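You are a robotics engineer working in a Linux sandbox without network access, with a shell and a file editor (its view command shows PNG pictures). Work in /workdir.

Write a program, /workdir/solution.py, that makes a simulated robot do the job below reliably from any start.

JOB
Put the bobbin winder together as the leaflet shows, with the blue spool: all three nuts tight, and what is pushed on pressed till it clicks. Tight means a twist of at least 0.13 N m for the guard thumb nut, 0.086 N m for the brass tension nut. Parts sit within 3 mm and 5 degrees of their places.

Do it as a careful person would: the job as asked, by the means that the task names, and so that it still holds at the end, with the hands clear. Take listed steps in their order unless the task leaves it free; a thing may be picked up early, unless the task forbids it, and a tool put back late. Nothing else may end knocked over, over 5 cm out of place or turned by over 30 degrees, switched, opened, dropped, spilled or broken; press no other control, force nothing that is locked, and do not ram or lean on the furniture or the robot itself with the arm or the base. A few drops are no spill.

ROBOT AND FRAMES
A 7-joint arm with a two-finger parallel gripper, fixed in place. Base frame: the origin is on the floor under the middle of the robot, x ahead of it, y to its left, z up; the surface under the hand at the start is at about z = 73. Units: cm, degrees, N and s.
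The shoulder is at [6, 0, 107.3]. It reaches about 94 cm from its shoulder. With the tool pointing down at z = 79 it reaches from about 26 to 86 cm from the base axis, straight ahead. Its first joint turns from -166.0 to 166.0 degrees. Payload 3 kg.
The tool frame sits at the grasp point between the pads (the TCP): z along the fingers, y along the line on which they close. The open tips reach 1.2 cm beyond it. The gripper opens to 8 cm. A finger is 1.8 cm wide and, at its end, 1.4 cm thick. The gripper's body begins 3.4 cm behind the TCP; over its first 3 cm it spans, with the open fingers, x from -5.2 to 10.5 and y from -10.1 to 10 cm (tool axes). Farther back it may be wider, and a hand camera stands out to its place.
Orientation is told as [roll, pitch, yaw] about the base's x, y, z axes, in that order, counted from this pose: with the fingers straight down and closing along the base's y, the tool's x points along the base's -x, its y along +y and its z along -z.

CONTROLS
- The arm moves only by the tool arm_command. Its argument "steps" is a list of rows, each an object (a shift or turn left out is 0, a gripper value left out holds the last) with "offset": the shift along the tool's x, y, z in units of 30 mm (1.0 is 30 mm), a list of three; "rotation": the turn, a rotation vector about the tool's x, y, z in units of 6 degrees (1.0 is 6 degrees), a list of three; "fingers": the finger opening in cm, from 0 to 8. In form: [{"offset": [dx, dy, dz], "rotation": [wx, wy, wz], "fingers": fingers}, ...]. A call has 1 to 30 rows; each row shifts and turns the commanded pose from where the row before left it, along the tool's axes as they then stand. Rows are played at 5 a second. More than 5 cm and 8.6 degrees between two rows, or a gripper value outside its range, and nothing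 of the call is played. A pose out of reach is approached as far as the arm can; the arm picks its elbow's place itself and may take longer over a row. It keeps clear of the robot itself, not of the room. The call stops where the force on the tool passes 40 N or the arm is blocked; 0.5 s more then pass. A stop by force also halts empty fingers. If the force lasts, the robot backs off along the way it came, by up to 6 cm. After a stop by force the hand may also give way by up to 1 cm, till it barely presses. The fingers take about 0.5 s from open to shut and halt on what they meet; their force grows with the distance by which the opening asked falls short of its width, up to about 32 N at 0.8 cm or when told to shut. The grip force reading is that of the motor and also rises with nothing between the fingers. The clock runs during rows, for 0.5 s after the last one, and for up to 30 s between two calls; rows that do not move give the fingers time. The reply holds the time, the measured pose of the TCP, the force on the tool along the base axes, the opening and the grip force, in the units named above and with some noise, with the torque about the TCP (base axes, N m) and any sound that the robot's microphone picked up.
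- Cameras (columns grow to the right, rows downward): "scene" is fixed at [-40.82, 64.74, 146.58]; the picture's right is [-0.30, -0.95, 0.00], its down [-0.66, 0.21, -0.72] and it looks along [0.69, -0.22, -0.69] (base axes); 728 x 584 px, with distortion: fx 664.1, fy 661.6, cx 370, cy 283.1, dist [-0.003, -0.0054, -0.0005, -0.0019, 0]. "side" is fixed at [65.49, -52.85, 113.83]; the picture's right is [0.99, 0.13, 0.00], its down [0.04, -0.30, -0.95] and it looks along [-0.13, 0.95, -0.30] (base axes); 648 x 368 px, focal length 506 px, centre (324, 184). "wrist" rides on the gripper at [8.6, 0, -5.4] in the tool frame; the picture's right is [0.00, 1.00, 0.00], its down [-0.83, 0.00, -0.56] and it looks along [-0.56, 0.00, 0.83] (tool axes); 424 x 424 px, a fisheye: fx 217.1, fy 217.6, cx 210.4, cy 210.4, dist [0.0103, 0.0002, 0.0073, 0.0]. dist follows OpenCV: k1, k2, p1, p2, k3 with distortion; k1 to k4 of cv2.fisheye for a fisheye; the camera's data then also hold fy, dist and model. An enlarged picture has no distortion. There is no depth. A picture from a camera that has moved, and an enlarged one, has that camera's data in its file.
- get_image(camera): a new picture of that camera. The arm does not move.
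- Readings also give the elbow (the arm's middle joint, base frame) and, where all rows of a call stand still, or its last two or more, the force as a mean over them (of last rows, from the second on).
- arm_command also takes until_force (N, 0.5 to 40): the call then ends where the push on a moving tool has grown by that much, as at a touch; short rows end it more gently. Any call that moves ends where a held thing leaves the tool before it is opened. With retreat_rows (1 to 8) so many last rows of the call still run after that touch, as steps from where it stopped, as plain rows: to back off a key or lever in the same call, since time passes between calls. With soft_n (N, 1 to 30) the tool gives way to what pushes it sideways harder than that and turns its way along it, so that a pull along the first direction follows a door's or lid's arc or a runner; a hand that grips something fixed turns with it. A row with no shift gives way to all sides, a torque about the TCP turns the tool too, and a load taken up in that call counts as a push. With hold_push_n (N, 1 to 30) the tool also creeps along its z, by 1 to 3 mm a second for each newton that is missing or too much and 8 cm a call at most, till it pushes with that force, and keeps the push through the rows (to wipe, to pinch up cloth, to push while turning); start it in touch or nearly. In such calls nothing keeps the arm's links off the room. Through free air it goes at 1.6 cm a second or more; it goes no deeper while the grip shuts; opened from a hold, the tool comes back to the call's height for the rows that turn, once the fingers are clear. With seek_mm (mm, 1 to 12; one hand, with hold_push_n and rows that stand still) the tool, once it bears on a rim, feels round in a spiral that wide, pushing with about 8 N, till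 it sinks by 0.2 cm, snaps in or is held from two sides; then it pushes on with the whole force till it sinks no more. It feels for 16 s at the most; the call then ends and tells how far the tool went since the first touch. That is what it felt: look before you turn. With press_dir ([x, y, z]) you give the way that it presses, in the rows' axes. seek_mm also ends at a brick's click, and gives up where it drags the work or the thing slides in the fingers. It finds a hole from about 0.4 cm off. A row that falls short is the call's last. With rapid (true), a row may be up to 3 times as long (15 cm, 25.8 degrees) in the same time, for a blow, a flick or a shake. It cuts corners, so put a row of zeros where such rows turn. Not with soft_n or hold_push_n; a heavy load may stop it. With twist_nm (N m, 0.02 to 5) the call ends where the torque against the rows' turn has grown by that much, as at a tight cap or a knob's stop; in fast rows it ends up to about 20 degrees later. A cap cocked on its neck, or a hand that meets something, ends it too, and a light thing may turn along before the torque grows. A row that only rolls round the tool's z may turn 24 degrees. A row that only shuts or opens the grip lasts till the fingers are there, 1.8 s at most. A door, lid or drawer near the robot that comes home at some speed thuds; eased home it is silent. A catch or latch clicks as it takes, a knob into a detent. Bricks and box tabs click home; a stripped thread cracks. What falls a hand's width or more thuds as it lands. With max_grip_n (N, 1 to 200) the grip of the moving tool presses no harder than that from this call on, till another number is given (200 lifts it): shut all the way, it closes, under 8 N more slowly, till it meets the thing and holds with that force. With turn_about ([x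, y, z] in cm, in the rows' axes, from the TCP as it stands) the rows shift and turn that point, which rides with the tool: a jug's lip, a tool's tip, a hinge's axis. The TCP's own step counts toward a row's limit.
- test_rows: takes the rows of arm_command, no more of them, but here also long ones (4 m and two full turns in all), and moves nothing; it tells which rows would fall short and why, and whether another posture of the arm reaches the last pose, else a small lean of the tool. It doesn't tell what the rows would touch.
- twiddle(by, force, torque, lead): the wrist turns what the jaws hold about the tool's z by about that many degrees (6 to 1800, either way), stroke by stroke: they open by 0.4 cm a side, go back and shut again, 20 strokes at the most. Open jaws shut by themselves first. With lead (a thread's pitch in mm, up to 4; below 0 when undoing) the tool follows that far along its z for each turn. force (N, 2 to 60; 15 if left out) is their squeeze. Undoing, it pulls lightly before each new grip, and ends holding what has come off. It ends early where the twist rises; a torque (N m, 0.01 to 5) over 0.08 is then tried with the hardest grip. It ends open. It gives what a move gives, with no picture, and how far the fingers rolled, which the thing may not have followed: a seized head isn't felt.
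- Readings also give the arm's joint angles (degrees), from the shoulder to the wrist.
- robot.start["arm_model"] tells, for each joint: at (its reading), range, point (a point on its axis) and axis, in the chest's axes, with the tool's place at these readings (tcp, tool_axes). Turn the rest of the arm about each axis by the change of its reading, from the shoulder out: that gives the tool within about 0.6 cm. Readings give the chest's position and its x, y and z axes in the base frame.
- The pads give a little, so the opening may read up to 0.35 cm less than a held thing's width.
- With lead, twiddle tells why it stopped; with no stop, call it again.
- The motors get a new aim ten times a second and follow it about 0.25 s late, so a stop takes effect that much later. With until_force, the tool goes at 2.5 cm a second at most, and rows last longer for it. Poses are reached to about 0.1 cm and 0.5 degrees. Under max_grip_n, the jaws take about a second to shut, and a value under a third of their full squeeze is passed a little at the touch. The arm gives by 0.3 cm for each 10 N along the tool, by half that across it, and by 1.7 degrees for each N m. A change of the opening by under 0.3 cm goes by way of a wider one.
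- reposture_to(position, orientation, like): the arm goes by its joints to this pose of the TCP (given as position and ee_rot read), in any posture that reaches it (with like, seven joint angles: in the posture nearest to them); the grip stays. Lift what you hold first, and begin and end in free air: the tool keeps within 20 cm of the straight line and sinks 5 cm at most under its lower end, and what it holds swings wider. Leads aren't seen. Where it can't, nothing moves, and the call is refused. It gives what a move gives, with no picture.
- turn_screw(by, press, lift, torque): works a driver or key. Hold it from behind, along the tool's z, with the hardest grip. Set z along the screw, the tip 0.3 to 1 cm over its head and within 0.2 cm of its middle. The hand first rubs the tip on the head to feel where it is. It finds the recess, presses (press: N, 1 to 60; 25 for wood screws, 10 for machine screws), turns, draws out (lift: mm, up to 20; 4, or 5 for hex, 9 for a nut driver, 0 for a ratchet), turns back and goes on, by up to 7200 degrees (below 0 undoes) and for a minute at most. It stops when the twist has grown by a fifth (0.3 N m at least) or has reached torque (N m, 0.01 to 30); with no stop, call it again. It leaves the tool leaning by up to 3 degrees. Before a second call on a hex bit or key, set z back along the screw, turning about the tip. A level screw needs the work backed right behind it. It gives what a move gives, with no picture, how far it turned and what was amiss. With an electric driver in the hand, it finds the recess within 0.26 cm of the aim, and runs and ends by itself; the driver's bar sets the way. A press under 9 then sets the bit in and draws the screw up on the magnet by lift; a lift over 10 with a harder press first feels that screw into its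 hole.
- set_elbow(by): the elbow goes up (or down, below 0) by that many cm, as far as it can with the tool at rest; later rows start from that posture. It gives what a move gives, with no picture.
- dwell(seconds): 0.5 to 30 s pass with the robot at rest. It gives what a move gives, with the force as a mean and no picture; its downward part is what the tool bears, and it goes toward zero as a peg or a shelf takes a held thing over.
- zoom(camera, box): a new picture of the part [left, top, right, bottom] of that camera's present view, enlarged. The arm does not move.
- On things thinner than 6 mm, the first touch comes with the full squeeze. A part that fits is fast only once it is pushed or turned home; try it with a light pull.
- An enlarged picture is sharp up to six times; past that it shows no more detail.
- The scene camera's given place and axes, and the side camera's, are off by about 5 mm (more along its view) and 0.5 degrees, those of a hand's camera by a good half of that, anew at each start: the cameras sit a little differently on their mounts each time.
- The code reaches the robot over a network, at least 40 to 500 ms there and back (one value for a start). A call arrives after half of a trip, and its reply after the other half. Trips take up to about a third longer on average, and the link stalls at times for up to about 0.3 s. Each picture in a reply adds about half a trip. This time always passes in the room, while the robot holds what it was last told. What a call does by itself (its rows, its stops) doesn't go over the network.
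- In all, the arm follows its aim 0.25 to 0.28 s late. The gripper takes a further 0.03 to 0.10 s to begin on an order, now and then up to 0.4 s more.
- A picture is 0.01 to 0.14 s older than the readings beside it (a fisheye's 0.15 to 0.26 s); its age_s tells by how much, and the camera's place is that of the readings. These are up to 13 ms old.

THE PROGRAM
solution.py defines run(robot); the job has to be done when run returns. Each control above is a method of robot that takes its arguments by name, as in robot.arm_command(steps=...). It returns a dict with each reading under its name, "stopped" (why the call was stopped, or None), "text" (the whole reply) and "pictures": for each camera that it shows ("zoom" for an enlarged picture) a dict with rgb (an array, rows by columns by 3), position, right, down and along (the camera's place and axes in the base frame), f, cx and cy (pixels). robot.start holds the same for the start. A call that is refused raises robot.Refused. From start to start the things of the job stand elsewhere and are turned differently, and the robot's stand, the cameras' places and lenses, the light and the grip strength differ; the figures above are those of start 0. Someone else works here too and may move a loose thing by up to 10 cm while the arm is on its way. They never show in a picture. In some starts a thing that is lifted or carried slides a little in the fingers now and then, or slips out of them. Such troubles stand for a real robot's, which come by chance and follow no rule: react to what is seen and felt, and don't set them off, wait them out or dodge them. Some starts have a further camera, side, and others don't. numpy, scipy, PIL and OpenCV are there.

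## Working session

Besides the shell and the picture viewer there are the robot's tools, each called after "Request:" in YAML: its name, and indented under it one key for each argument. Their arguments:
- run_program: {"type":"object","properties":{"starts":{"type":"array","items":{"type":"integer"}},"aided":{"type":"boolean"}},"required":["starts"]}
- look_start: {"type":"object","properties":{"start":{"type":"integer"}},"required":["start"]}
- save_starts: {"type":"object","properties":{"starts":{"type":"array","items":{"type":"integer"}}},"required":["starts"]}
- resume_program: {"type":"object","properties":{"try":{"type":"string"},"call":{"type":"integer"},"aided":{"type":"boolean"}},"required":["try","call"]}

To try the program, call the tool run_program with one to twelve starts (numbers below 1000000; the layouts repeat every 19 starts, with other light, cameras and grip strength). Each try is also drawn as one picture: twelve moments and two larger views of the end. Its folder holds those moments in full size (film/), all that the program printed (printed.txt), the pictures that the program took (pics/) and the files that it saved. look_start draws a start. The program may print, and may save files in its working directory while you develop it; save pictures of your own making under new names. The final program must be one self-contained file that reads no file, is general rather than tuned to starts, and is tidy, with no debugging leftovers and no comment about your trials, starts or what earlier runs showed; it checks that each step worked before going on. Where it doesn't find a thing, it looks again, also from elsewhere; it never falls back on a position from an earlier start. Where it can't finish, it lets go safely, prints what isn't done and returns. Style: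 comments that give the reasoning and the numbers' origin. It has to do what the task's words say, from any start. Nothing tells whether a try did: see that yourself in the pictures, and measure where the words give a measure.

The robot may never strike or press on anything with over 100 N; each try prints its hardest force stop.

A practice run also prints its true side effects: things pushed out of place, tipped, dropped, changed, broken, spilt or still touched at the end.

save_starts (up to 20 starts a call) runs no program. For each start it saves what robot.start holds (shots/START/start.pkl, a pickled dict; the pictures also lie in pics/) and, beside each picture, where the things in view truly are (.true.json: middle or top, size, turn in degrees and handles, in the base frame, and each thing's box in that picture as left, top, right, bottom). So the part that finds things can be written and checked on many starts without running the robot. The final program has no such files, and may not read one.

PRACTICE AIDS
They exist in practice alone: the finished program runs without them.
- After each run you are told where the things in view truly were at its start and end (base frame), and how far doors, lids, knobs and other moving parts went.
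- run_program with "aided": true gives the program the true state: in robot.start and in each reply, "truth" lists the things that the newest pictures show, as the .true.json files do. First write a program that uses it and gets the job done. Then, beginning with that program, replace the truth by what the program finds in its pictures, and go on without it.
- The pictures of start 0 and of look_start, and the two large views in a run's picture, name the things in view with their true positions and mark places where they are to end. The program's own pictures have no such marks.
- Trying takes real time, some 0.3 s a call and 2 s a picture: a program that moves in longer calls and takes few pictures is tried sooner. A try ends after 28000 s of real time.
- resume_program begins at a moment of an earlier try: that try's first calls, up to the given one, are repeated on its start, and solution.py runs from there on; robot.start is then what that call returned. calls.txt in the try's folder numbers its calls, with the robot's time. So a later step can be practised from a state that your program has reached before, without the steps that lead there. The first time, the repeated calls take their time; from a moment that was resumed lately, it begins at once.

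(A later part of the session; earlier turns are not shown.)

```bash
cd /workdir; cat src/a_geometry.py src/b_shapes.py src/c_vision.py
```

```text
import collections
import contextlib
import functools
import itertools

import cv2
import numpy as np
from scipy.optimize import linear_sum_assignment
from scipy.spatial.transform import Rotation

cv2.setNumThreads(1)

# ----------------------------------------------------------------------------------------------
# Geometry. Lengths are in cm and angles in degrees throughout.
# ----------------------------------------------------------------------------------------------

X, Y, Z = np.eye(3)
SHOULDER = np.array([6.0, 0.0, 107.3])
TOOL_DOWN = np.diag([-1.0, 1.0, -1.0])      # the tool's axes at roll = pitch = yaw = 0


def norm(v):
    return float(np.linalg.norm(v))


def unit(v):
    return np.asarray(v, float) / max(norm(v), 1e-12)


def flat(v):
    return np.asarray(v, float) * (1, 1, 0)


def heading(angle):
    return np.array([np.cos(np.radians(angle)), np.sin(np.radians(angle)), 0.0])


def bearing(v):
    return float(np.degrees(np.arctan2(v[1], v[0])))


def wrap(angle, middle=0.0, period=360.0):
    return (angle - middle + period / 2) % period - period / 2 + middle


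def angle_between(a, b):
    return float(np.degrees(np.arccos(np.clip(unit(a) @ unit(b), -1, 1))))


def cross(a, b):
    """np.cross along the last axis, without its overhead."""
    return a[..., [1, 2, 0]] * b[..., [2, 0, 1]] - a[..., [2, 0, 1]] * b[..., [1, 2, 0]]


def turn(vector):
    """The rotation matrix of a rotation vector."""
    return cv2.Rodrigues(np.radians(np.asarray(vector, float)))[0]


def turn_vector(matrix):
    return Rotation.from_matrix(matrix).as_rotvec(degrees=True)


def swing(a, b):
    """The shortest rotation that takes direction a to direction b."""
    axis = cross(unit(a), unit(b))
    if norm(axis) < 1e-9:
        axis = cross(unit(a), X if abs(unit(a)[0]) < 0.9 else Y)
    return turn(unit(axis) * angle_between(a, b))


def azimuth(point):
    """The direction in which a point lies from the shoulder."""
    return bearing(point - SHOULDER)


def radius(point):
    return norm(flat(point - SHOULDER))


class Pose:
    """A place p and axes R; pose * pose chains two frames and pose(points) carries points out."""

    def __init__(self, p=(0, 0, 0), R=np.eye(3)):
        self.p, self.R = np.array(p, float), np.array(R, float)

    def __call__(self, points):
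        return np.asarray(points, float) @ self.R.T + self.p

    def __mul__(self, other):
        return Pose(self(other.p), self.R @ other.R)

    def local(self, points):
        return (np.asarray(points, float) - self.p) @ self.R

    def inverse(self):
        return Pose(-self.p @ self.R, self.R.T)

    def shifted(self, by):
        return Pose(self.p + by, self.R)

    def turned(self, vector, about=None):
        """This pose turned by a rotation vector (outer axes) about a point, by default its own."""
        about, R = self.p if about is None else about, turn(vector)
        return Pose(about + R @ (self.p - about), R @ self.R)

    @property
    def axis(self):
        return self.R[:, 2]

    @property
    def tilt(self):
        return angle_between(self.axis, Z)

    @property
    def yaw(self):
        return bearing(self.R[:, 0])


def standing(p, yaw=0.0):
    return Pose(p, turn(Z * yaw))


class Shape:
    """A thing's form in its own frame, z up: round pieces, boxes and the holes in their faces.

    pieces: (x, y, bottom, top, radius at the bottom, radius at the top)
    boxes:  (x, y, bottom, top, half length, half width)
    holes:  (x, y, z, radius, +1 in an upper face or -1 in a lower one)
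    loop:   (z, radius, the wire's radius) of a wire ring that stands on the axis, in the xz plane
    """

    def __init__(self, pieces=(), boxes=(), holes=(), loop=None, spacing=0.16):
        self.pieces = np.array(pieces, float).reshape(-1, 6)
        self.boxes = np.array(boxes, float).reshape(-1, 6)
        self.holes = np.array(holes, float).reshape(-1, 5)
        self.bounds, self.wire = self.pieces, None
        if loop:        # it hides next to nothing, but it is in the hand's way like a round piece
            z, r, thickness = loop
            points, tangents = circle(0, 0, 0, r, spacing / 2)
            self.wire = points[:, [0, 2, 1]] + Z * z, tangents[:, [0, 2, 1]], thickness
            self.bounds = np.vstack([self.pieces, (0, 0, z - r - thickness, z + r + thickness, r, r)])
        solids = np.vstack([self.bounds, self.boxes])
        self.bottom, self.top = solids[:, 2].min(), solids[:, 3].max()
        self.radius = max([np.hypot(x, y) + max(a, b) for x, y, _, _, a, b in self.pieces]
                          + [np.hypot(abs(x) + a, abs(y) + b) for x, y, _, _, a, b in self.boxes])
        self.middle = Z * (self.bottom + self.top) / 2
        self.squat = self.top - self.bottom < 2.8 * self.radius
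        self.size = float(np.hypot(self.radius, (self.top - self.bottom) / 2))

        ring = np.array([heading(a) for a in range(0, 360, 18)])
        hulls = [np.vstack([(x, y, z0) + r0 * ring, (x, y, z1) + r1 * ring]) for x, y, z0, z1, r0, r1 in self.pieces]
        hulls += [np.array(list(itertools.product((x - a, x + a), (y - b, y + b), (z0, z1))))
                  for x, y, z0, z1, a, b in self.boxes]
        hulls += [self.wire[0]] if loop else []
        self.corners, self.splits = np.vstack(hulls), np.cumsum([len(hull) for hull in hulls[:-1]], dtype=int)

        rims = {(x, y, z, r) for x, y, z0, z1, r0, r1 in self.pieces for z, r in ((z0, r0), (z1, r1))}
        lines = [(*circle(*rim, spacing), 0) for rim in sorted(rims)]
        lines += [(*circle(x, y, z, r, spacing / 2), side) for x, y, z, r, side in self.holes]
        lines += [(*box_edges(*box, 3 * spacing), 0) for box in self.boxes]
        self.points = np.vstack([line[0] for line in lines])
        self.tangents = np.vstack([line[1] for line in lines])
        self.sides = np.concatenate([np.full(len(line[0]), line[2]) for line in lines])

        # The flanks' outlines depend on the eye, so only their heights and radii are laid out here.
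        flanks = []
        for x, y, z0, z1, r0, r1 in self.pieces:
            count = int((z1 - z0) / spacing)
            flanks += [(x, y, z0 + s * (z1 - z0), r0 + s * (r1 - r0), (r1 - r0) / (z1 - z0), side)
                       for s in (np.arange(count) + 0.5) / max(count, 1) for side in (-1, 1)]
        self.flanks = np.array(flanks).reshape(-1, 6)

    def edges(self, eye):
        """Points and tangents of the lines that an eye (in this frame) sees."""
        x, y, z, r, slope, side = self.flanks.T
        dx, dy = eye[0] - x, eye[1] - y
        grazing = (r + slope * (eye[2] - z)) / np.maximum(np.hypot(dx, dy), 1e-6)
        a = np.arctan2(dy, dx) + side * np.arccos(np.clip(grazing, -1, 1))
        outline = np.stack([x + r * np.cos(a), y + r * np.sin(a), z], 1)
        along = np.stack([slope * np.cos(a), slope * np.sin(a), np.ones_like(a)], 1)
        keep = np.abs(grazing) < 1
        facing = self.sides * (eye[2] - self.points[:, 2]) >= 0
        points = np.vstack([self.points[facing], outline[keep]])
        tangents = np.vstack([self.tangents[facing], along[keep]])
        if self.wire:
            middle, along, thickness = self.wire
            aside = cross(along, eye - middle)
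            aside *= thickness / np.linalg.norm(aside, axis=1, keepdims=True)
            points, tangents = np.vstack([points, middle + aside, middle - aside]), np.vstack([tangents, along, along])
        seen = ~self.hides(points, eye)
        return points[seen], tangents[seen]

    def hides(self, points, eye, grow=-0.012):
        """Which points this shape hides from the eye; shrunk a little, it spares its own surface."""
        ray = eye - points
        ray = np.where(np.abs(ray) < 1e-9, 1e-9, ray)
        hidden = np.zeros(len(points), bool)

        def slab(k, low, high):
            a, b = (low - points[:, k:k + 1]) / ray[:, k:k + 1], (high - points[:, k:k + 1]) / ray[:, k:k + 1]
            return np.minimum(a, b), np.maximum(a, b)

        if len(self.pieces):
            x, y, z0, z1, r0, r1 = self.pieces.T
            enter, leave = slab(2, z0 - grow / 4, z1 + grow / 4)
            enter, leave = np.maximum(enter, 0), np.minimum(leave, 1)
            dx, dy, u, v = points[:, :1] - x, points[:, 1:2] - y, ray[:, :1], ray[:, 1:2]
            t = np.clip(-(dx * u + dy * v) / (u * u + v * v), enter, leave)
            r = r0 + (r1 - r0) * np.clip((points[:, 2:] + t * ray[:, 2:] - z0) / (z1 - z0), 0, 1)
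            hidden |= ((enter < leave) & (np.hypot(dx + t * u, dy + t * v) < r + grow)).any(1)
        if len(self.boxes):
            x, y, z0, z1, a, b = self.boxes.T
            spans = [slab(0, x - a - grow, x + a + grow), slab(1, y - b - grow, y + b + grow),
                     slab(2, z0 - grow, z1 + grow)]
            enter = np.maximum(np.max([s[0] for s in spans], 0), 0)
            hidden |= (enter < np.minimum(np.min([s[1] for s in spans], 0), 1)).any(1)
        return hidden

    def distance(self, points):
        """How far points (in this frame) are outside the shape; below 0 inside it."""
        px, py, pz = (points[..., k, None] for k in range(3))
        nearest = np.full(points.shape[:-1], np.inf)
        if len(self.bounds):
            x, y, z0, z1, r0, r1 = self.bounds.T
            out = [np.hypot(px - x, py - y) - np.maximum(r0, r1), np.maximum(z0 - pz, pz - z1)]
            nearest = np.minimum(nearest, corner_distance(out).min(-1))
        if len(self.boxes):
            x, y, z0, z1, a, b = self.boxes.T
            out = [np.abs(px - x) - a, np.abs(py - y) - b, np.maximum(z0 - pz, pz - z1)]
            nearest = np.minimum(nearest, corner_distance(out).min(-1))
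        return nearest

    def lowest(self, pose):
        """The height of the shape's lowest point at a pose."""
        return float(pose(self.corners)[:, 2].min())


def corner_distance(outside):
    """The distance from a solid, given how far a point is outside each of its square faces."""
    worst = np.maximum.reduce(outside)
    return np.where(worst > 0, np.sqrt(sum(np.maximum(d, 0) ** 2 for d in outside)), worst)


def circle(x, y, z, r, spacing):
    a = np.linspace(0, 2 * np.pi, max(10, int(2 * np.pi * r / spacing)), endpoint=False)
    return (np.stack([x + r * np.cos(a), y + r * np.sin(a), np.full_like(a, z)], 1),
            np.stack([-np.sin(a), np.cos(a), np.zeros_like(a)], 1))


def box_edges(x, y, z0, z1, a, b, spacing):
    middle, half = np.array([x, y, (z0 + z1) / 2]), np.array([a, b, (z1 - z0) / 2])
    points, tangents = [], []
    for k, s, t in itertools.product(range(3), (-1, 1), (-1, 1)):
        count = max(1, int(2 * half[k] / spacing))
        edge = np.tile(np.roll([0.0, s, t], k), (count, 1))
        edge[:, k] = (2 * np.arange(count) + 1) / count - 1
        points.append(middle + edge * half)
        tangents.append(np.tile(np.eye(3)[k], (count, 1)))
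    return np.vstack(points), np.vstack(tangents)


def lathe(*steps, at=(0.0, 0.0), start=0.0):
    """Round pieces stacked on each other; a step is (top, radius) or (top, radius, top radius)."""
    tops = [start] + [step[0] for step in steps]
    return [(*at, bottom, step[0], step[1], step[-1]) for bottom, step in zip(tops, steps)]


def bore(r, bottom, top):
    return [(0, 0, top, r, 1), (0, 0, bottom, r, -1)]


# ----------------------------------------------------------------------------------------------
# Fitting shapes to the edges in the wrist camera's pictures.
# ----------------------------------------------------------------------------------------------

class Lens:
    """The wrist camera on its mount. `error` is how it truly sits, relative to its given place."""

    def __init__(self, picture, tool):
        self.data = {key: picture[key] for key in ('f', 'fy', 'cx', 'cy', 'dist')}
        self.side = picture['rgb'].shape[0]
        self.given = tool.inverse() * camera_pose(picture)
        self.error = Pose()
        self.wood = np.zeros(2, np.float32)     # the table's tint under this camera's colour cast

    @property
    def mount(self):
        return self.given * self.error

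    def box(self, point, half):
        """The zoom box that shows `half` cm round a point given in the camera's frame."""
        angle = np.degrees(np.arcsin(min(half / norm(point), 0.7)))
        rim = np.array([turn(axis * angle) @ point for axis in (-Y, X, Y, -X)])
        rim = rim[:, :2] / np.maximum(rim[:, 2:], 1.0)
        c = self.data
        matrix = np.array([[c['f'], 0, c['cx']], [0, c['fy'], c['cy']], [0, 0, 1]])
        uv = cv2.fisheye.distortPoints(rim[None], matrix, np.asarray(c['dist'], float))[0]
        low = np.clip(np.round([uv[0, 0], uv[1, 1]]), 0, self.side - 24)
        high = np.clip(np.round([uv[2, 0], uv[3, 1]]), low + 24, self.side)
        return [int(v) for v in (*low, *high)]


def camera_pose(picture):
    axes = np.stack([picture['right'], picture['down'], picture['along']], 1)
    u, _, v = np.linalg.svd(axes)
    return Pose(picture['position'], u @ v)


class View:
    """An enlarged wrist picture, which has no distortion, and where it was taken from."""

    def __init__(self, picture, lens, gap):
        self.rgb, self.lens, self.gap = picture['rgb'], lens, gap
        self.f, self.centre = picture['f'], np.array([picture['cx'], picture['cy']])
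        self.given = camera_pose(picture)
        self.tool = self.given * lens.given.inverse()
        self.blockers = []          # (shape, pose) of what is known to stand in the way
        self._placed = None, None

    @property
    def camera(self):
        if self._placed[0] is not self.lens.error:
            self._placed = self.lens.error, self.given * self.lens.error
        return self._placed[1]

    def smooth(self):
        return cv2.GaussianBlur(self.rgb.astype(np.float32), (0, 0), 0.7)

    def tint(self):
        return tints(self.smooth) - self.lens.wood

    def shade(self):
        return self.shade_over(off_wood(self.tint) < 0.08)

    def shade_over(self, ground):
        """The log of each pixel's brightness over that of the ground within 2.5 cm, given the ground's pixels."""
        level, ground = np.log(self.smooth.mean(2) + DARK), np.float32(ground)
        size = (int(self.scale(self.on_plane(np.array(level.shape) / 2, TABLE)) * 2.5) * 2 + 1,) * 2
        usual = (level * ground).sum() / max(ground.sum(), 1.0)
        return level - (cv2.blur(level * ground, size) + 0.01 * usual) / (cv2.blur(ground, size) + 0.01)

    def foreign(self):
        """From 0 to 1, how plainly each pixel shows something other than wood."""
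        return strangeness(off_wood(self.tint), self.shade)

    def foreign_to(self, face):
        """The same for a face of one colour, given the pixels that show it or something on it."""
        off = np.linalg.norm(self.tint - np.median(self.tint[face], axis=0), axis=-1)
        level = self.smooth.mean(2) + DARK
        plain = face & (off < 0.08) & (np.abs(np.log(level / np.median(level[face]))) < 0.5)
        return strangeness(off, self.shade_over(plain))

    def project(self, points):
        q = self.camera.local(points)
        return self.centre + self.f * q[..., :2] / np.maximum(q[..., 2:], 0.1)

    def rays(self, uv):
        q = (np.asarray(uv, float) - self.centre) / self.f
        return np.concatenate([q, np.ones_like(q[..., :1])], -1) @ self.camera.R.T

    def on_plane(self, uv, z):
        rays, eye = self.rays(uv), self.camera.p
        return eye + rays * (z - eye[2]) / np.minimum(rays[..., 2:], -1e-3)

    def scale(self, point):
        """Pixels to the cm at a point."""
        return self.f / max(self.camera.local(point)[2], 0.1)

    def inside(self, uv, margin=2):
        return ((uv >= margin) & (uv <= np.array(self.rgb.shape[1::-1]) - 1 - margin)).all(-1)

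    def blocked(self, points):
        """Which points the fingers or a known thing hide."""
        eye, hidden = self.camera.p, np.zeros(len(points), bool)
        if not len(points):
            return hidden
        middle = points.mean(0)
        ray, spread = eye - middle, np.linalg.norm(points - middle, axis=1).max()
        for shape, pose in [(finger_shape(self.gap), self.tool), *self.blockers]:
            to = pose(shape.middle) - middle
            if norm(to - ray * min(max(to @ ray / (ray @ ray), 0.0), 1.0)) < spread + shape.size:
                hidden |= shape.hides(pose.local(points), pose.local(eye), -0.03)
        return hidden

    def silhouette(self, shape, pose, corner=(0, 0), size=None, zoom=1.0):
        """The mask of the pixels that a shape covers, in the whole picture or in a scaled window of it."""
        mask = np.zeros(size or self.rgb.shape[:2], np.uint8)
        uv = np.clip((self.project(pose(shape.corners)) - corner + 0.5) * zoom - 0.5, -2000, 2000)
        for hull in np.split(np.int32(uv * 16), shape.splits):
            cv2.fillConvexPoly(mask, cv2.convexHull(hull), 1, shift=4)
        return mask

    def colours(self, uv):
        uv = np.asarray(uv, np.float32).reshape(len(uv), -1, 2)
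        return cv2.remap(self.smooth, uv, None, cv2.INTER_LINEAR, borderMode=cv2.BORDER_REPLICATE)

    def outline(self, shape, pose):
        """The shape's visible edge points: in space, in the picture, and their normals there."""
        points, tangents = shape.edges(pose.local(self.camera.p))
        points, tangents = pose(points), tangents @ pose.R.T
        uv = self.project(points)
        along = self.project(points + 0.01 * tangents) - uv
        length = np.linalg.norm(along, axis=1)
        # A line that points at the camera has no direction in the picture.
        keep = self.inside(uv) & (length > 0.002 * self.scale(pose.p))
        keep[keep] = ~self.blocked(points[keep])
        normals = along[keep][:, ::-1] * (1, -1) / length[keep, None]
        return points[keep], uv[keep], normals

    def edge_offsets(self, uv, normals, reach):
        """For each point, the offset along its normal to the likeliest edge, and that edge's
        strength from 0 to 1."""
        steps = np.arange(-int(np.ceil(reach)) - 2, int(np.ceil(reach)) + 3)
        line = uv[:, None] + steps[:, None] * normals[:, None]
        aside = 1.5 * normals[:, None, ::-1] * (1, -1)
        profile = (self.colours(line - aside) + self.colours(line) + self.colours(line + aside)) / 3
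        slope = (profile[:, 2:] - profile[:, :-2]) / 2 / (profile.mean(1, keepdims=True) + DARK)
        contrast = np.linalg.norm(slope @ CONTRAST.T, axis=2)
        before, here, after = contrast[:, :-2], contrast[:, 1:-1], contrast[:, 2:]
        strength = here ** 2 / (here ** 2 + FAINT ** 2) * ((here >= before) & (here > after))
        liking = np.sqrt(here) * strength * np.exp(-0.5 * (steps[2:-2] / reach) ** 2 * 2)
        rows, best = np.arange(len(uv)), liking.argmax(1)
        a, b, c = before[rows, best], here[rows, best], after[rows, best]
        return steps[2:-2][best] + np.clip((a - c) / (2 * (a - 2 * b + c) - 1e-9), -0.5, 0.5), strength[rows, best]


DARK = 10.0         # grey levels added before dividing by brightness, so that grain in the dark isn't an edge
FAINT = 0.015       # the relative change per pixel of an edge that counts half; wood grain stays below it
# Brightness and two colour differences; colour counts double because shadows hardly change it.
CONTRAST = np.array([[0.33, 0.34, 0.33], [1.4, -1.4, 0.0], [0.0, -1.2, 1.2]], np.float32)


def tints(rgb):
    """Log ratios of red to blue (warmth) and of both to green (purple); shadows leave them alone."""
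    r, g, b = np.moveaxis(np.log(rgb + DARK / 2), -1, 0)
    return np.stack([r - b, r + b - 2 * g], -1)


BOARD_TINT = np.array([0.2, -0.07], np.float32)     # the boards' darkest grain, counted from the table's tint


def off_wood(tint):
    """How far tints are from the range between the table's and the boards'."""
    along = np.clip(tint @ BOARD_TINT / (BOARD_TINT @ BOARD_TINT), 0, 1)
    return np.linalg.norm(tint - along[..., None] * BOARD_TINT, axis=-1)


def strangeness(off_tint, shade):
    """Polished steel mirrors the ground's tint, but is much darker or brighter than a shadow or the grain makes it."""
    return np.clip(np.maximum((off_tint - 0.07) / 0.1, (np.abs(shade) - 0.22) / 0.2), 0, 1)


def edge_equations(view, shape, pose, reach):
    """One equation for each edge point: gradient . shift of the point = offset, with a weight."""
    points, uv, normals = view.outline(shape, pose)
    if not len(points):
        return np.zeros((0, 3)), np.zeros((0, 3)), np.zeros(0), np.zeros(0)
    offsets, strength = view.edge_offsets(uv, normals, reach)
    camera = view.camera
    q = camera.local(points)
    gradient = np.column_stack([normals, -(normals * q[:, :2]).sum(1) / q[:, 2]]) * view.f / q[:, 2:]
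    return points, gradient @ camera.R.T, offsets, strength


def robust_step(jacobian, offsets, strength, scale, stiffness, pull):
    """Least squares that shrugs off stray edges; `stiffness` ties the step to `pull`."""
    step = np.zeros(jacobian.shape[1])
    for tolerance in (2 * scale, scale, scale):
        weight = strength / (1 + ((offsets - jacobian @ step) / tolerance) ** 2) ** 2
        weighted = jacobian.T * weight / max(scale, 1.0) ** 2
        step = np.linalg.solve(weighted @ jacobian + np.diag(stiffness), weighted @ offsets + stiffness * pull)
    return step


FREE = (1.0, 1.0, 1.0, 20.0, 20.0, 20.0)        # how far a fit may go: shifts and turns, in base axes
UPRIGHT = (1.0, 1.0, 1.0, 1e-3, 1e-3, 20.0)
RESTING = (1.0, 1.0, 1e-4, 1e-3, 1e-3, 20.0)


def fit(views, shape, pose, freedom=FREE, reach=0.2):
    """The pose near the given one at which the shape's edges lie on the pictures' edges."""
    start, stiffness = pose, 1 / np.square(freedom)
    pixels = reach * max(view.scale(pose.p) for view in views)
    for width in [*np.geomspace(max(pixels, 2.5), 2.5, 5), 2.0]:
        parts = [edge_equations(view, shape, pose, width) for view in views]
        points, gradient, offsets, strength = (np.concatenate(part) for part in zip(*parts))
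        middle = pose(shape.middle)
        jacobian = np.hstack([gradient, np.radians(cross(points - middle, gradient))])
        pull = np.concatenate([start(shape.middle) - middle, turn_vector(start.R @ pose.R.T)])
        step = robust_step(jacobian, offsets, strength, width / 3, stiffness, pull)
        pose = pose.turned(step[3:], middle).shifted(step[:3])
    return pose


def agreement(views, shape, pose):
    """The share of the shape's edges that the pictures bear out, and how many were in sight. An edge
    counts within about a pixel, or within 0.2 mm in a picture that is sharper than the shapes are true."""
    marks = []
    for view in views:
        tolerance = max(1.2, 0.02 * view.scale(pose.p))
        _, _, offsets, strength = edge_equations(view, shape, pose, tolerance / 0.6)
        marks += list(strength * np.exp(-0.5 * (offsets / tolerance) ** 2))
    return float(sum(marks) / max(len(marks), 1)), len(marks)


def calibrate(views, shape, pose, reaches):
    """Fits an upright shape and the camera's error on its mount together. The views have to differ
    in the hand's turn and lean, since only that tells the one from the other."""
    lens = views[0].lens
    stiffness = 1 / np.square([2, 2, 2, 1e-3, 1e-3, 20, 0.3, 0.3, 0.3, 0.4, 0.4, 0.4])
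    for reach in reaches:
        rows = []
        for view in views:
            width = max(reach * view.scale(pose.p), 2.0)
            points, gradient, offsets, strength = edge_equations(view, shape, pose, width)
            camera = view.camera
            jacobian = np.hstack([gradient, np.radians(cross(points - pose.p, gradient)), -gradient @ camera.R,
                                  -np.radians(cross(points - camera.p, gradient)) @ camera.R])
            rows.append((jacobian * 2 / width, offsets * 2 / width, strength))
        pull = np.concatenate([np.zeros(6), -lens.error.p, -turn_vector(lens.error.R)])
        step = robust_step(*(np.concatenate(part) for part in zip(*rows)), 0.7, stiffness, pull)
        pose = pose.turned(step[3:6]).shifted(step[:3])
        lens.error = lens.error * Pose(step[6:9], turn(step[9:]))
    return pose


def finger_shape(gap, known={}):
    """The two fingers at an opening, in the tool's frame."""
    gap = round(gap, 2)
    if gap not in known:
        # The task's 1.8 cm by 1.4 cm at the end; the thicker part behind it as the side camera shows it.
        steps = [(0.0, 1.45, -0.95, 0.95, 0.9), (1.1, 2.1, -1.7, -0.95, 0.95), (1.3, 2.65, -3.8, -1.7, 1.05)]
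        known[gap] = Shape(boxes=[(0, side * (gap + a + b) / 2, z0, z1, half, (b - a) / 2)
                                  for a, b, z0, z1, half in steps for side in (-1, 1)], spacing=1.0)
    return known[gap]
```

```bash
cd /workdir; cat src/d_things.py src/e_arm.py src/f_room.py
```

```text
# ----------------------------------------------------------------------------------------------
# The things. Their sizes were measured by fitting these shapes to enlarged wrist pictures.
# ----------------------------------------------------------------------------------------------

TABLE = 73.0                        # the table's height as the task gives it
BODY_SIZE, BODY_HEIGHT = (12.5, 7.0), 4.2

# Places on the body, from the middle of its top; x runs to the right as the leaflet's view from above has it.
SPOOL_BOSS, POST_BOSS, TENSION_STUD = (-8.5, 3.0), (0.5, -4.5), (-6.0, -4.2)
PULLEY_PIN, WHEEL_PIN, KNOB_PIN = (2.5, 3.0), (6.07, 3.0), (7.5, -4.2)
GUARD_STUDS = (0.0, 3.0), (10.2, 3.0)


def stud(top):
    return (top - 0.1, 0.3), (top, 0.3, 0.2)


def pin(top):
    return (top - 0.25, 0.3), (top, 0.3, 0.12)


FITTINGS = dict(
    pieces=(lathe((1.3, 0.9), at=SPOOL_BOSS) + lathe((1.3, 0.9), at=POST_BOSS)
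            + lathe(*stud(3.0), at=GUARD_STUDS[0]) + lathe(*stud(3.0), at=GUARD_STUDS[1])
            + lathe((0.2, 0.465), *pin(1.33), at=PULLEY_PIN) + lathe((0.2, 0.57), *pin(1.77), at=WHEEL_PIN)
            + lathe((0.2, 0.59), *pin(1.33), at=KNOB_PIN) + lathe((0.78, 0.9), *stud(4.0), at=TENSION_STUD)),
    holes=[(*SPOOL_BOSS, 1.3, 0.445, 1), (*POST_BOSS, 1.3, 0.445, 1)])
BODY = Shape(**FITTINGS, boxes=[(0, 0, -BODY_HEIGHT, 0, *BODY_SIZE)])
# The case's edges are rounded, so exact fits go by the fittings alone.
BODY_TOP = Shape(**FITTINGS, spacing=0.12)

PULLEY = Shape(lathe((1.2, 1.0)), holes=bore(0.33, 0, 1.2))
WHEEL = Shape(lathe((1.0, 2.45), (2.6, 0.7), *pin(3.9)), holes=[(0, 0, 1.0, 2.1, 1)])
GUARD = Shape(boxes=[(0, 0, 0, 1.9, 6.3, 2.9)],
              holes=[(-5.1, 0, 1.9, 0.365, 1), (5.1, 0, 1.9, 0.365, 1), (0.97, 0, 1.9, 0.83, 1)])
THUMB_NUT = Shape(lathe((0.3, 0.7), (1.3, 1.1)), holes=bore(0.335, 0, 1.3))
POST = Shape(lathe((0.29, 0.19, 0.3), (1.3, 0.3), (3.48, 0.595), start=0.08), loop=(4.17, 0.5, 0.1))
KNOB = Shape(lathe((1.75, 1.38, 1.3)))
BOBBIN = Shape(lathe((0.1, 1.25), (1.0, 0.46), (1.1, 1.25)), holes=bore(0.32, 0, 1.1))
DISC = Shape(lathe((0.28, 1.3), start=0.12), holes=bore(0.36, 0, 0.4))
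SPRING = Shape(lathe((1.4, 0.74), start=0.08), holes=bore(0.35, 0, 1.4))
BRASS_NUT = Shape(lathe((0.3, 0.7), (1.3, 1.3)), holes=bore(0.335, 0, 1.3))
SPOOL_PIN = Shape(lathe((0.17, 0.17, 0.27), (1.2, 0.27), (2.06, 0.89), *pin(9.19)))
FELT = Shape(lathe((0.4, 2.0)), holes=bore(0.38, 0, 0.4))
SPOOL = Shape(lathe((0.17, 1.7), (5.03, 1.62), (5.2, 1.7)), holes=bore(0.36, 0, 5.2))
CAP = Shape(lathe((0.3, 1.6), (1.6, 0.8)), holes=bore(0.33, 0, 1.6))
SPIGOTS = POST, SPOOL_PIN            # these stand in a hole; all other parts go over a pin or stud

TABLE_SIZE = (61.0, 25.0)           # half the table's length, and half the depth of its near part
LEAFLET = Shape(boxes=[(0, 0.1, 0, 30.2, 21.0, 0.1)], spacing=0.2)
LEAFLET_LEAN = Pose((0, 0, 0), turn(-30 * X))

# The two boards, from the middle of their tops: the left has shouldered pegs and a socket, the right a socket.
BOARD_SIZE, BOARD_HEIGHT = (13.5, 14.5), 0.8
BOARD = Shape(boxes=[(0, 0, -BOARD_HEIGHT, 0, *BOARD_SIZE)], spacing=0.2)
PEGS, PEG_SHOULDER = [(10.0, -10.5), (4.0, -10.5), (0.0, -1.0)], 0.8
SOCKETS, SOCKET_FLOOR = [(9.0, -1.0), (8.5, 9.0)], 0.2
SOCKET = Shape(lathe((1.4, 1.19)), holes=[(0, 0, 1.4, 0.355, 1)])
BOARDS = [Shape(lathe((1.4, 1.19), at=SOCKETS[0]) + lathe((0.5, 0.26), at=(-2.5, -10.5))
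                + [piece for peg in PEGS for piece in lathe((PEG_SHOULDER, 0.7), (1.3, 0.26), at=peg)], BOARD.boxes),
          Shape(lathe((1.4, 1.19), at=SOCKETS[1]), BOARD.boxes)]


TIP, PAD = 1.2, 2.1                 # how far the fingers reach beyond the TCP, and the length of their pads


class Kind:
    """A kind of part. The pads hold it between the heights `band`, where it is `width` across, with the
    fingertips down to the height `tips`. `symmetry` counts the turns about its axis at which it looks
    the same (0 for a round part), and `shades` bounds its brightness beside the wood's. A part whose
    band gets out of reach when it falls over has a `rim` (band, width, tips) as well."""

    def __init__(self, name, shape, colour, band, width, tips, symmetry=0, reversible=False, shades=(-9, 9), rim=None):
        self.name, self.shape, self.colour, self.shades = name, shape, colour, shades
        self.band, self.width, self.tips = band, width, tips
        self.symmetry, self.reversible = symmetry, reversible
        self.pivot = (max(band[0], tips) + min(band[1], tips + PAD)) / 2      # the middle of what the pads cover
        self.ways = [self, Kind(name, shape, colour, *rim)] if rim else [self]


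# The fingertips end about 0.25 cm short of what lies under them, where a part is taken and where it goes.
KINDS = {kind.name: kind for kind in (
    Kind('drive wheel', WHEEL, 'grey', (1.0, 2.6), 1.4, 1.25, rim=((0.0, 1.0), 4.9, -0.3)),
    Kind('motor pulley', PULLEY, 'brass', (0.0, 1.2), 2.0, 0.25, reversible=True),
    Kind('wheel guard', GUARD, 'teal', (0.0, 1.9), 5.8, 0.3, symmetry=1),
    Kind('thumb nut', THUMB_NUT, 'grey', (0.3, 1.3), 2.25, 0.3, shades=(-9, -0.25)),
    Kind('guide post', POST, 'grey', (1.25, 3.5), 1.2, 1.55, symmetry=2),
    Kind('speed knob', KNOB, 'red', (0.0, 1.75), 2.76, 0.3),
    Kind('bobbin', BOBBIN, 'grey', (0.0, 1.1), 2.5, 0.15, reversible=True),
    Kind('tension disc', DISC, 'grey', (0.0, 0.4), 2.6, -0.3, reversible=True),
    Kind('spring', SPRING, 'grey', (0.0, 1.4), 1.5, 0.25, reversible=True),
    Kind('brass nut', BRASS_NUT, 'brass', (0.3, 1.3), 2.65, 0.3),
    Kind('spool pin', SPOOL_PIN, 'grey', (2.2, 8.9), 0.6, 4.9),
    Kind('felt pad', FELT, 'red', (0.0, 0.4), 4.0, -0.3, reversible=True),
    Kind('blue spool', SPOOL, 'blue', (0.2, 5.0), 3.3, 2.4, reversible=True),
    Kind('spool cap', CAP, 'grey', (0.3, 1.6), 1.6, 0.5, shades=(0.1, 9), rim=((0.0, 0.3), 3.2, -0.6)),
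    Kind('green spool', SPOOL, 'green', (0.2, 5.0), 3.3, 2.4, reversible=True))}


class Step:
    """A part's place on the body. It meets its pin, stud or hole at height `entry` and ends at `z`. Where the
    pin would meet the palm, the hand lets go `short` of that, and the part slides down the rest by itself."""

    def __init__(self, name, at, z, entry, clicks=False, torque=0.0, on=None, short=0.0):
        self.kind, self.seat, self.depth = KINDS[name], Pose((*at, z)), entry - z - short
        self.clicks, self.torque, self.on, self.short = clicks, torque, on, short


# The leaflet's steps in order. The heights are the sums of the sizes above.
STEPS = [
    Step('drive wheel', WHEEL_PIN, 0.2, 1.77),
    Step('motor pulley', PULLEY_PIN, 0.2, 1.33, clicks=True),
    Step('wheel guard', (5.1, 3.0), 0.0, 4.1),
    Step('thumb nut', GUARD_STUDS[0], 1.9, 3.0, torque=0.13),
    Step('thumb nut', GUARD_STUDS[1], 1.9, 3.0, torque=0.13),
    Step('guide post', POST_BOSS, 0.05, 1.3, clicks=True),
    Step('speed knob', KNOB_PIN, 0.2, 1.33, clicks=True),
    Step('bobbin', WHEEL_PIN, 2.8, 4.1, clicks=True, on='drive wheel'),
    Step('tension disc', TENSION_STUD, 0.78, 4.0),
    Step('tension disc', TENSION_STUD, 1.18, 4.0),
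    Step('spring', TENSION_STUD, 1.58, 4.0),
    Step('brass nut', TENSION_STUD, 2.98, 4.0, torque=0.086),
    Step('spool pin', SPOOL_BOSS, 0.1, 1.3, clicks=True),
    Step('felt pad', SPOOL_BOSS, 2.3, 9.3, on='spool pin', short=3.3),
    Step('blue spool', SPOOL_BOSS, 2.7, 9.3, on='spool pin'),
    Step('spool cap', SPOOL_BOSS, 7.9, 9.3, clicks=True, on='spool pin'),
]


class Thing:
    def __init__(self, kind, pose=None):
        self.kind, self.shape, self.pose = kind, kind.shape, pose
        self.lost = pose is None        # then `pose`, if any, is where it was last seen
        self.width = kind.width         # between the pads, as it was last taken

    @property
    def middle(self):
        return self.pose(self.shape.middle)


# ----------------------------------------------------------------------------------------------
# Moving the arm.
# ----------------------------------------------------------------------------------------------

ROW_SHIFT, ROW_TURN = 4.5, 8.0      # a little under the 5 cm and 8.6 degrees that a row may have
ROWS_A_CALL = 30
# Joint 7 ends at -209 and 119 degrees and reads about azimuth - yaw, so the hand's yaw counted
# from the arm's direction (its twist) can run from -119 to 209. Near the ends the arm swings its elbow aside.
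TWIST_RANGE = (-105.0, 195.0)


class Stuck(Exception):
    """An attempt didn't work; the message says why."""


class NoRoom(Stuck):
    """The hand can't go where it was meant to, and hasn't moved."""


class Missing(Stuck):
    """A part has been sought everywhere in vain, so there is no point in another attempt."""


def hand_pose(p, yaw, lean=0.0):
    """The tool pointing down at a yaw; `lean` swings the fingers away from the camera's side."""
    return Pose(p, turn(Z * yaw) @ TOOL_DOWN @ turn(-Y * lean))


def posture(tool):
    """The arm's stretch from shoulder to wrist and the hand's twist at a pose, with the elbow up.
    The lengths are those in robot.start['arm_model']: upper arm 32.7, forearm 39.3 with its axis 12 degrees off,
    then 8.8 out to joint 7's axis and 20.7 along it to the TCP."""
    hub = tool.p - 20.7 * tool.axis - SHOULDER
    forearm, side = unit(hub), unit(cross(Z, hub))
    for _ in range(3):
        out = unit(forearm - (forearm @ tool.axis) * tool.axis)
        wrist = hub - 8.8 * out
        stretch = norm(wrist)
        droop = np.degrees(np.arccos(np.clip((stretch ** 2 + 39.3 ** 2 - 32.7 ** 2) / (2 * stretch * 39.3), -1, 1)))
        forearm = turn((droop + 12.1) * side) @ wrist / stretch
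    return stretch, wrap(bearing(-out @ tool.R), np.mean(TWIST_RANGE))


def twist_and_tilt(tool):
    """A tool's orientation as its turn about itself and the rotation vector of its tilt, both from the arm's direction."""
    R = turn(-Z * azimuth(tool.p)) @ tool.R
    tilt = swing(-Z, R[:, 2])
    return wrap(bearing(-(tilt.T @ R)[:, 0]), posture(tool)[1]), turn_vector(tilt)


def within_reach(tool, spare=0.0):
    """A quick guess at whether the arm reaches a pose with some cm to spare; test_rows has the last word."""
    return 27.0 < posture(tool)[0] < 32.7 + 39.3 - spare


def easy_twist(tool):
    return TWIST_RANGE[0] <= posture(tool)[1] <= TWIST_RANGE[1]


def between(a, b, share):
    return Pose(a.p + share * (b.p - a.p), turn(share * turn_vector(b.R @ a.R.T)) @ a.R)


def straight(a, b, step=ROW_SHIFT):
    """Poses along the straight way from a to b, without a."""
    count = int(max(norm(b.p - a.p) / step, norm(turn_vector(b.R @ a.R.T)) / ROW_TURN)) + 1
    return [between(a, b, s) for s in np.arange(1, count + 1) / count]


def arc(a, b):
    """Poses from a to b round the robot, turning the hand the way that joint 7 allows."""
    ends = [np.array([azimuth(t.p), radius(t.p), t.p[2], twist, *tilt])
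            for t in (a, b) for twist, tilt in [twist_and_tilt(t)]]
    ends[1][0] = wrap(ends[1][0], ends[0][0])

    def at(s):
        direction, r, z, twist, *tilt = ends[0] + s * (ends[1] - ends[0])
        return Pose(flat(SHOULDER) + r * heading(direction) + z * Z,
                    turn(Z * direction) @ turn(tilt) @ turn(Z * twist) @ TOOL_DOWN)

    probes = [at(s) for s in np.linspace(0, 1, 13)]
    longest = max(max(norm(v.p - u.p) / ROW_SHIFT, norm(turn_vector(v.R @ u.R.T)) / ROW_TURN)
                  for u, v in zip(probes, probes[1:]))
    count = int(12 * longest) + 1
    return [at(s) for s in np.arange(1, count + 1) / count]


def rows_along(start, poses):
    return [{'offset': (before.local(after.p) / 3).round(6).tolist(),
             'rotation': (turn_vector(before.R.T @ after.R) / 6).round(6).tolist()}
            for before, after in zip([start, *poses], poses)]


def tool_pose(reading):
    return Pose(reading['position'],
                Rotation.from_euler('xyz', reading['ee_rot'], degrees=True).as_matrix() @ TOOL_DOWN)


class Arm:
    """The robot's controls in terms of poses, with the newest readings."""

    def __init__(self, robot):
        self.robot, self.reading = robot, robot.start
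        self.aim = self.tool            # the pose from which the next row counts, as far as it can be told
        self.lens = Lens(robot.start['pictures']['wrist'], self.tool)
        self.clicked = False

    @property
    def tool(self):
        return tool_pose(self.reading)

    @property
    def gap(self):
        return self.reading['finger_gap']

    def command(self, rows, **options):
        """Plays rows. Returns why they were stopped, or None."""
        self.reading = self.robot.arm_command(steps=rows, **options)
        heard = ' '.join(line for line in self.reading['text'].splitlines() if 'heard' in line)
        self.clicked = (self.clicked or 'snap' in heard or 'click' in heard) and 'pop' not in heard
        self.aim = self.tool
        return self.reading['stopped']

    def follow(self, poses, fingers=None, rest=0, fingers_from=0, **options):
        """Moves through the poses and stands still for `rest` rows; the fingers move at the row
        `fingers_from`. Returns why it stopped, or None."""
        poses = [*poses, *[poses[-1] if poses else self.aim] * rest]
        for first in range(0, len(poses), ROWS_A_CALL):
            part = poses[first:first + ROWS_A_CALL]
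            rows = rows_along(self.aim, part)
            if fingers is not None and first <= fingers_from < first + len(rows):
                rows[fingers_from - first]['fingers'] = float(np.clip(fingers, 0, 8))
            if self.command(rows, **options):
                break
            # The arm scatters by about 0.5 mm round its aim at each move, so only half of a small miss is real.
            if norm(self.tool.p - part[-1].p) < 0.25 and not {'soft_n', 'hold_push_n'} & set(options):
                self.aim = between(part[-1], self.tool, 0.5)
        return self.reading['stopped']

    def line(self, goal, step=ROW_SHIFT, **options):
        return self.follow(straight(self.aim, goal, step), **options)

    def roll(self, by, **options):
        """Rolls the tool about itself, clockwise as seen from behind, in rows of up to 24 degrees."""
        count = int(abs(by) / 23.9) + 1
        return self.command([{'rotation': [0.0, 0.0, float(by) / count / 6]}] * count, **options)

    def raise_elbow(self):
        """An elbow that has swung aside stays there, and the forearm then comes near the leaflet."""
        hub = self.tool((0, 0, -20.7)) - SHOULDER
        if abs((np.array(self.reading['elbow']) - SHOULDER) @ unit(cross(Z, hub))) > 9.0:
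            with contextlib.suppress(self.robot.Refused):
                self.reading = self.robot.set_elbow(by=20)
                self.aim = self.tool

    def reaches(self, poses):
        """Whether the robot itself finds a way through the poses; a few long rows stand for them."""
        few = poses[::-1][::len(poses) // ROWS_A_CALL + 1][::-1]
        try:
            return 'every row is in reach' in self.robot.test_rows(steps=rows_along(self.aim, few))['text']
        except self.robot.Refused:      # too long to be tested
            return True

    def look(self, point, half):
        """An enlarged wrist picture that shows `half` cm round a point."""
        box = self.lens.box((self.tool * self.lens.mount).local(point), half)
        return View(self.robot.zoom(camera='wrist', box=box)['pictures']['zoom'], self.lens, self.gap)

    def viewpoint(self, point, yaw, lean, distance, off_axis=0.0):
        """The tool's pose at which the camera sees a point `off_axis` degrees above its picture's middle."""
        camera = hand_pose((0, 0, 0), yaw, lean) * self.lens.mount
        return hand_pose(point - camera(distance * turn(X * off_axis) @ Z), yaw, lean)


# ----------------------------------------------------------------------------------------------
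# What stands where, and whether the hand has room.
# ----------------------------------------------------------------------------------------------

def box_skin(xs, ys, zs, spacing):
    """Points on the faces of a box."""
    ticks = [np.linspace(a, b, int(np.ceil(abs(b - a) / spacing)) + 1) for a, b in (xs, ys, zs)]
    grid = np.stack(np.meshgrid(*ticks, indexing='ij'), -1)
    skin = np.ones(grid.shape[:3], bool)
    skin[1:-1, 1:-1, 1:-1] = False
    return grid[skin]


def hand_skin():
    """Points on the hand behind the fingers, in the tool's frame, as the side camera shows it."""
    palm = box_skin((-1.9, 1.9), (-10.2, 10.2), (-10.8, -3.5), 0.7)
    palm[:, 0] *= np.interp(palm[:, 2], (-10.8, -3.5), (2.7 / 1.9, 1.0))
    corners = np.array([(9.6, -5.0), (10.9, -7.0), (8.8, -8.5), (7.5, -6.6), (9.6, -5.0), (8.8, -8.5), (2.7, -9.2)])
    camera = [(x, y, z) for a, b in zip(corners, corners[1:]) for x, z in np.linspace(a, b, 6) for y in (-1.4, 0, 1.4)]
    wrist = [circle(0, 0, z, 5.0, 1.5)[0] for z in np.arange(-11, -26, -2.0)]
    return np.vstack([palm, camera, box_skin((-5.2, -2.9), (-2, 2), (-8.3, -4.5), 0.9),
                      box_skin((-2.5, 2.5), (-8.8, 10.7), (-14.5, -10.8), 1.9), *wrist])


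HAND = hand_skin()


@functools.cache
def finger_skin(gap):
    """Points on the fingers at an opening; what touches reaches the task's 1.2 cm beyond the TCP."""
    return np.vstack([box_skin((-min(a, 0.9), min(a, 0.9)), (y - b, y + b), (z0, TIP if z1 > 0 else z1), 0.45)
                      for _, y, z0, z1, a, b in finger_shape(gap).boxes])


@functools.cache
def assembly(mounted, above):
    """One shape, in the body's frame, for what its fittings and some mounted things have above a height."""
    pieces, boxes = [BODY_TOP.pieces], [BODY_TOP.boxes]
    for thing in mounted:
        x, y, z = thing.pose.p
        pieces.append(thing.shape.pieces + (x, y, z, z, 0, 0))
        boxes.append(thing.shape.boxes + (x, y, z, z, 0, 0))
    solids = [[(x, y, max(z0, above), z1, a, b) for x, y, z0, z1, a, b in np.vstack(rows) if z1 > above + 0.05]
              for rows in (pieces, boxes)]
    return Shape(*solids, BODY_TOP.holes)


class Room:
    """What is known of the table and all that stands on it."""

    def __init__(self):
        self.level = TABLE
        self.table = self.leaflet = self.body = None
        self.boards = []
        self.loose = [Thing(step.kind) for step in STEPS] + [Thing(KINDS['green spool'])]
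        self.mounted = []               # things whose poses count from the body's

    def solids(self, skip=()):
        """The shapes and poses of all that is known, but for the things (or the shape BODY) in `skip`."""
        solids = [(LEAFLET, self.leaflet), (BODY, self.body), *zip(BOARDS, self.boards)]
        return ([(shape, pose) for shape, pose in solids if pose is not None and shape not in skip]
                + [(thing.shape, self.body * thing.pose) for thing in self.mounted if thing not in skip]
                + [(thing.shape, thing.pose) for thing in self.loose if not thing.lost and thing not in skip])

    def fix(self, thing, step):
        """Counts a loose part as mounted at a step's seat."""
        self.loose.remove(thing)
        thing.pose = Pose(step.seat.p, self.body.R.T @ thing.pose.R)
        self.mounted.append(thing)

    def base(self, step):
        """The mounted part on which a step's part goes, if any."""
        return next((thing for thing in self.mounted if thing.kind.name == step.on), None)

    def winder(self):
        """The body's fittings and the parts on them as one shape."""
        return assembly(tuple(self.mounted), 0.0)

    def decks(self):
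        """The winder's level faces, the body's and the guard's: (pose of its middle, half sizes, what stands on it)."""
        faces = [(Pose(), BODY_SIZE)] + [(thing.pose * Pose(Z * GUARD.top), GUARD.boxes[0, 4:])
                                         for thing in self.mounted if thing.shape is GUARD]
        return [(self.body * face, size, assembly(tuple(self.mounted), face.p[2])) for face, size in faces]

    @property
    def ceiling(self):
        """The height of the highest thing on the body."""
        return self.level + BODY_HEIGHT + max([BODY.top] + [thing.pose.p[2] + thing.shape.top for thing in self.mounted])

    def ground(self, points):
        """The height of the table, the board or the winder under points."""
        height = self.level + BOARD_HEIGHT * np.any([within(board, BOARD_SIZE, points) for board in self.boards], 0)
        for deck, size, _ in self.decks():
            height = np.where(within(deck, size, points, -0.3), deck.p[2], height)     # its edges are rounded
        return height

    def under_leaflet(self, points):
        """Which points lie over the leaflet's foot, a sheet that reaches back from its lower edge."""
        return within(self.leaflet * LEAFLET_LEAN.inverse() * Pose((0, 12, 0)), (21.5, 12.0), points)

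    def perches(self, kind=None):
        """The places on the boards that take a kind of part, or any: pegs for flat rings, sockets for spigots."""
        pegs = [self.boards[0] * Pose((*peg, PEG_SHOULDER)) for peg in PEGS]
        sockets = [board * Pose((*socket, SOCKET_FLOOR)) for board, socket in zip(self.boards, SOCKETS)]
        return pegs * (kind is None or kind.shape in (DISC, FELT)) + sockets * (kind is None or kind.shape in SPIGOTS)

    def pins(self, kind):
        """The poses of a kind of part that has fallen onto its pin, or was left on it."""
        steps = STEPS[len(self.mounted):][:1]
        return [self.body * step.seat.shifted(Z * z) for step in steps if step.kind is kind for z in (0.0, 0.6)]

    def vacant(self, points, thing):
        """Whether the ground under points is level, on the table and free of all but one thing."""
        ground = self.ground(np.vstack([points + 0.4 * by for by in (X, -X, Y, -Y)]))
        floor = flat(points) + Z * ground[0]
        return (np.ptp(ground) == 0 and ground[0] < self.level + 1.0 and within(self.table, TABLE_SIZE, floor, -2.5).all()
                and self.clearance(floor + 1.0 * Z, [thing], 1.0) > 0.95
                and all(np.linalg.norm(floor - other.middle, axis=1).min() > min(other.shape.size, 3.0) + 1.0
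                        for other in self.loose if other is not thing and not other.lost))

    def clearance(self, points, skip=(), enough=3.0):
        """How near points come to anything, up to `enough`."""
        nearest = min(enough, points[:, 2].min() - self.level)
        low, high = points.min(0), points.max(0)
        for shape, pose in self.solids(skip):
            middle = pose(shape.middle)
            if norm(middle - np.clip(middle, low, high)) > shape.size + nearest:
                continue
            local = pose.local(points)
            near = (local[:, 2] < shape.top + nearest) & (np.hypot(local[:, 0], local[:, 1]) < shape.radius + nearest)
            if near.any():
                nearest = min(nearest, shape.distance(local[near]).min())
            if nearest < 0:
                break
        return nearest
```

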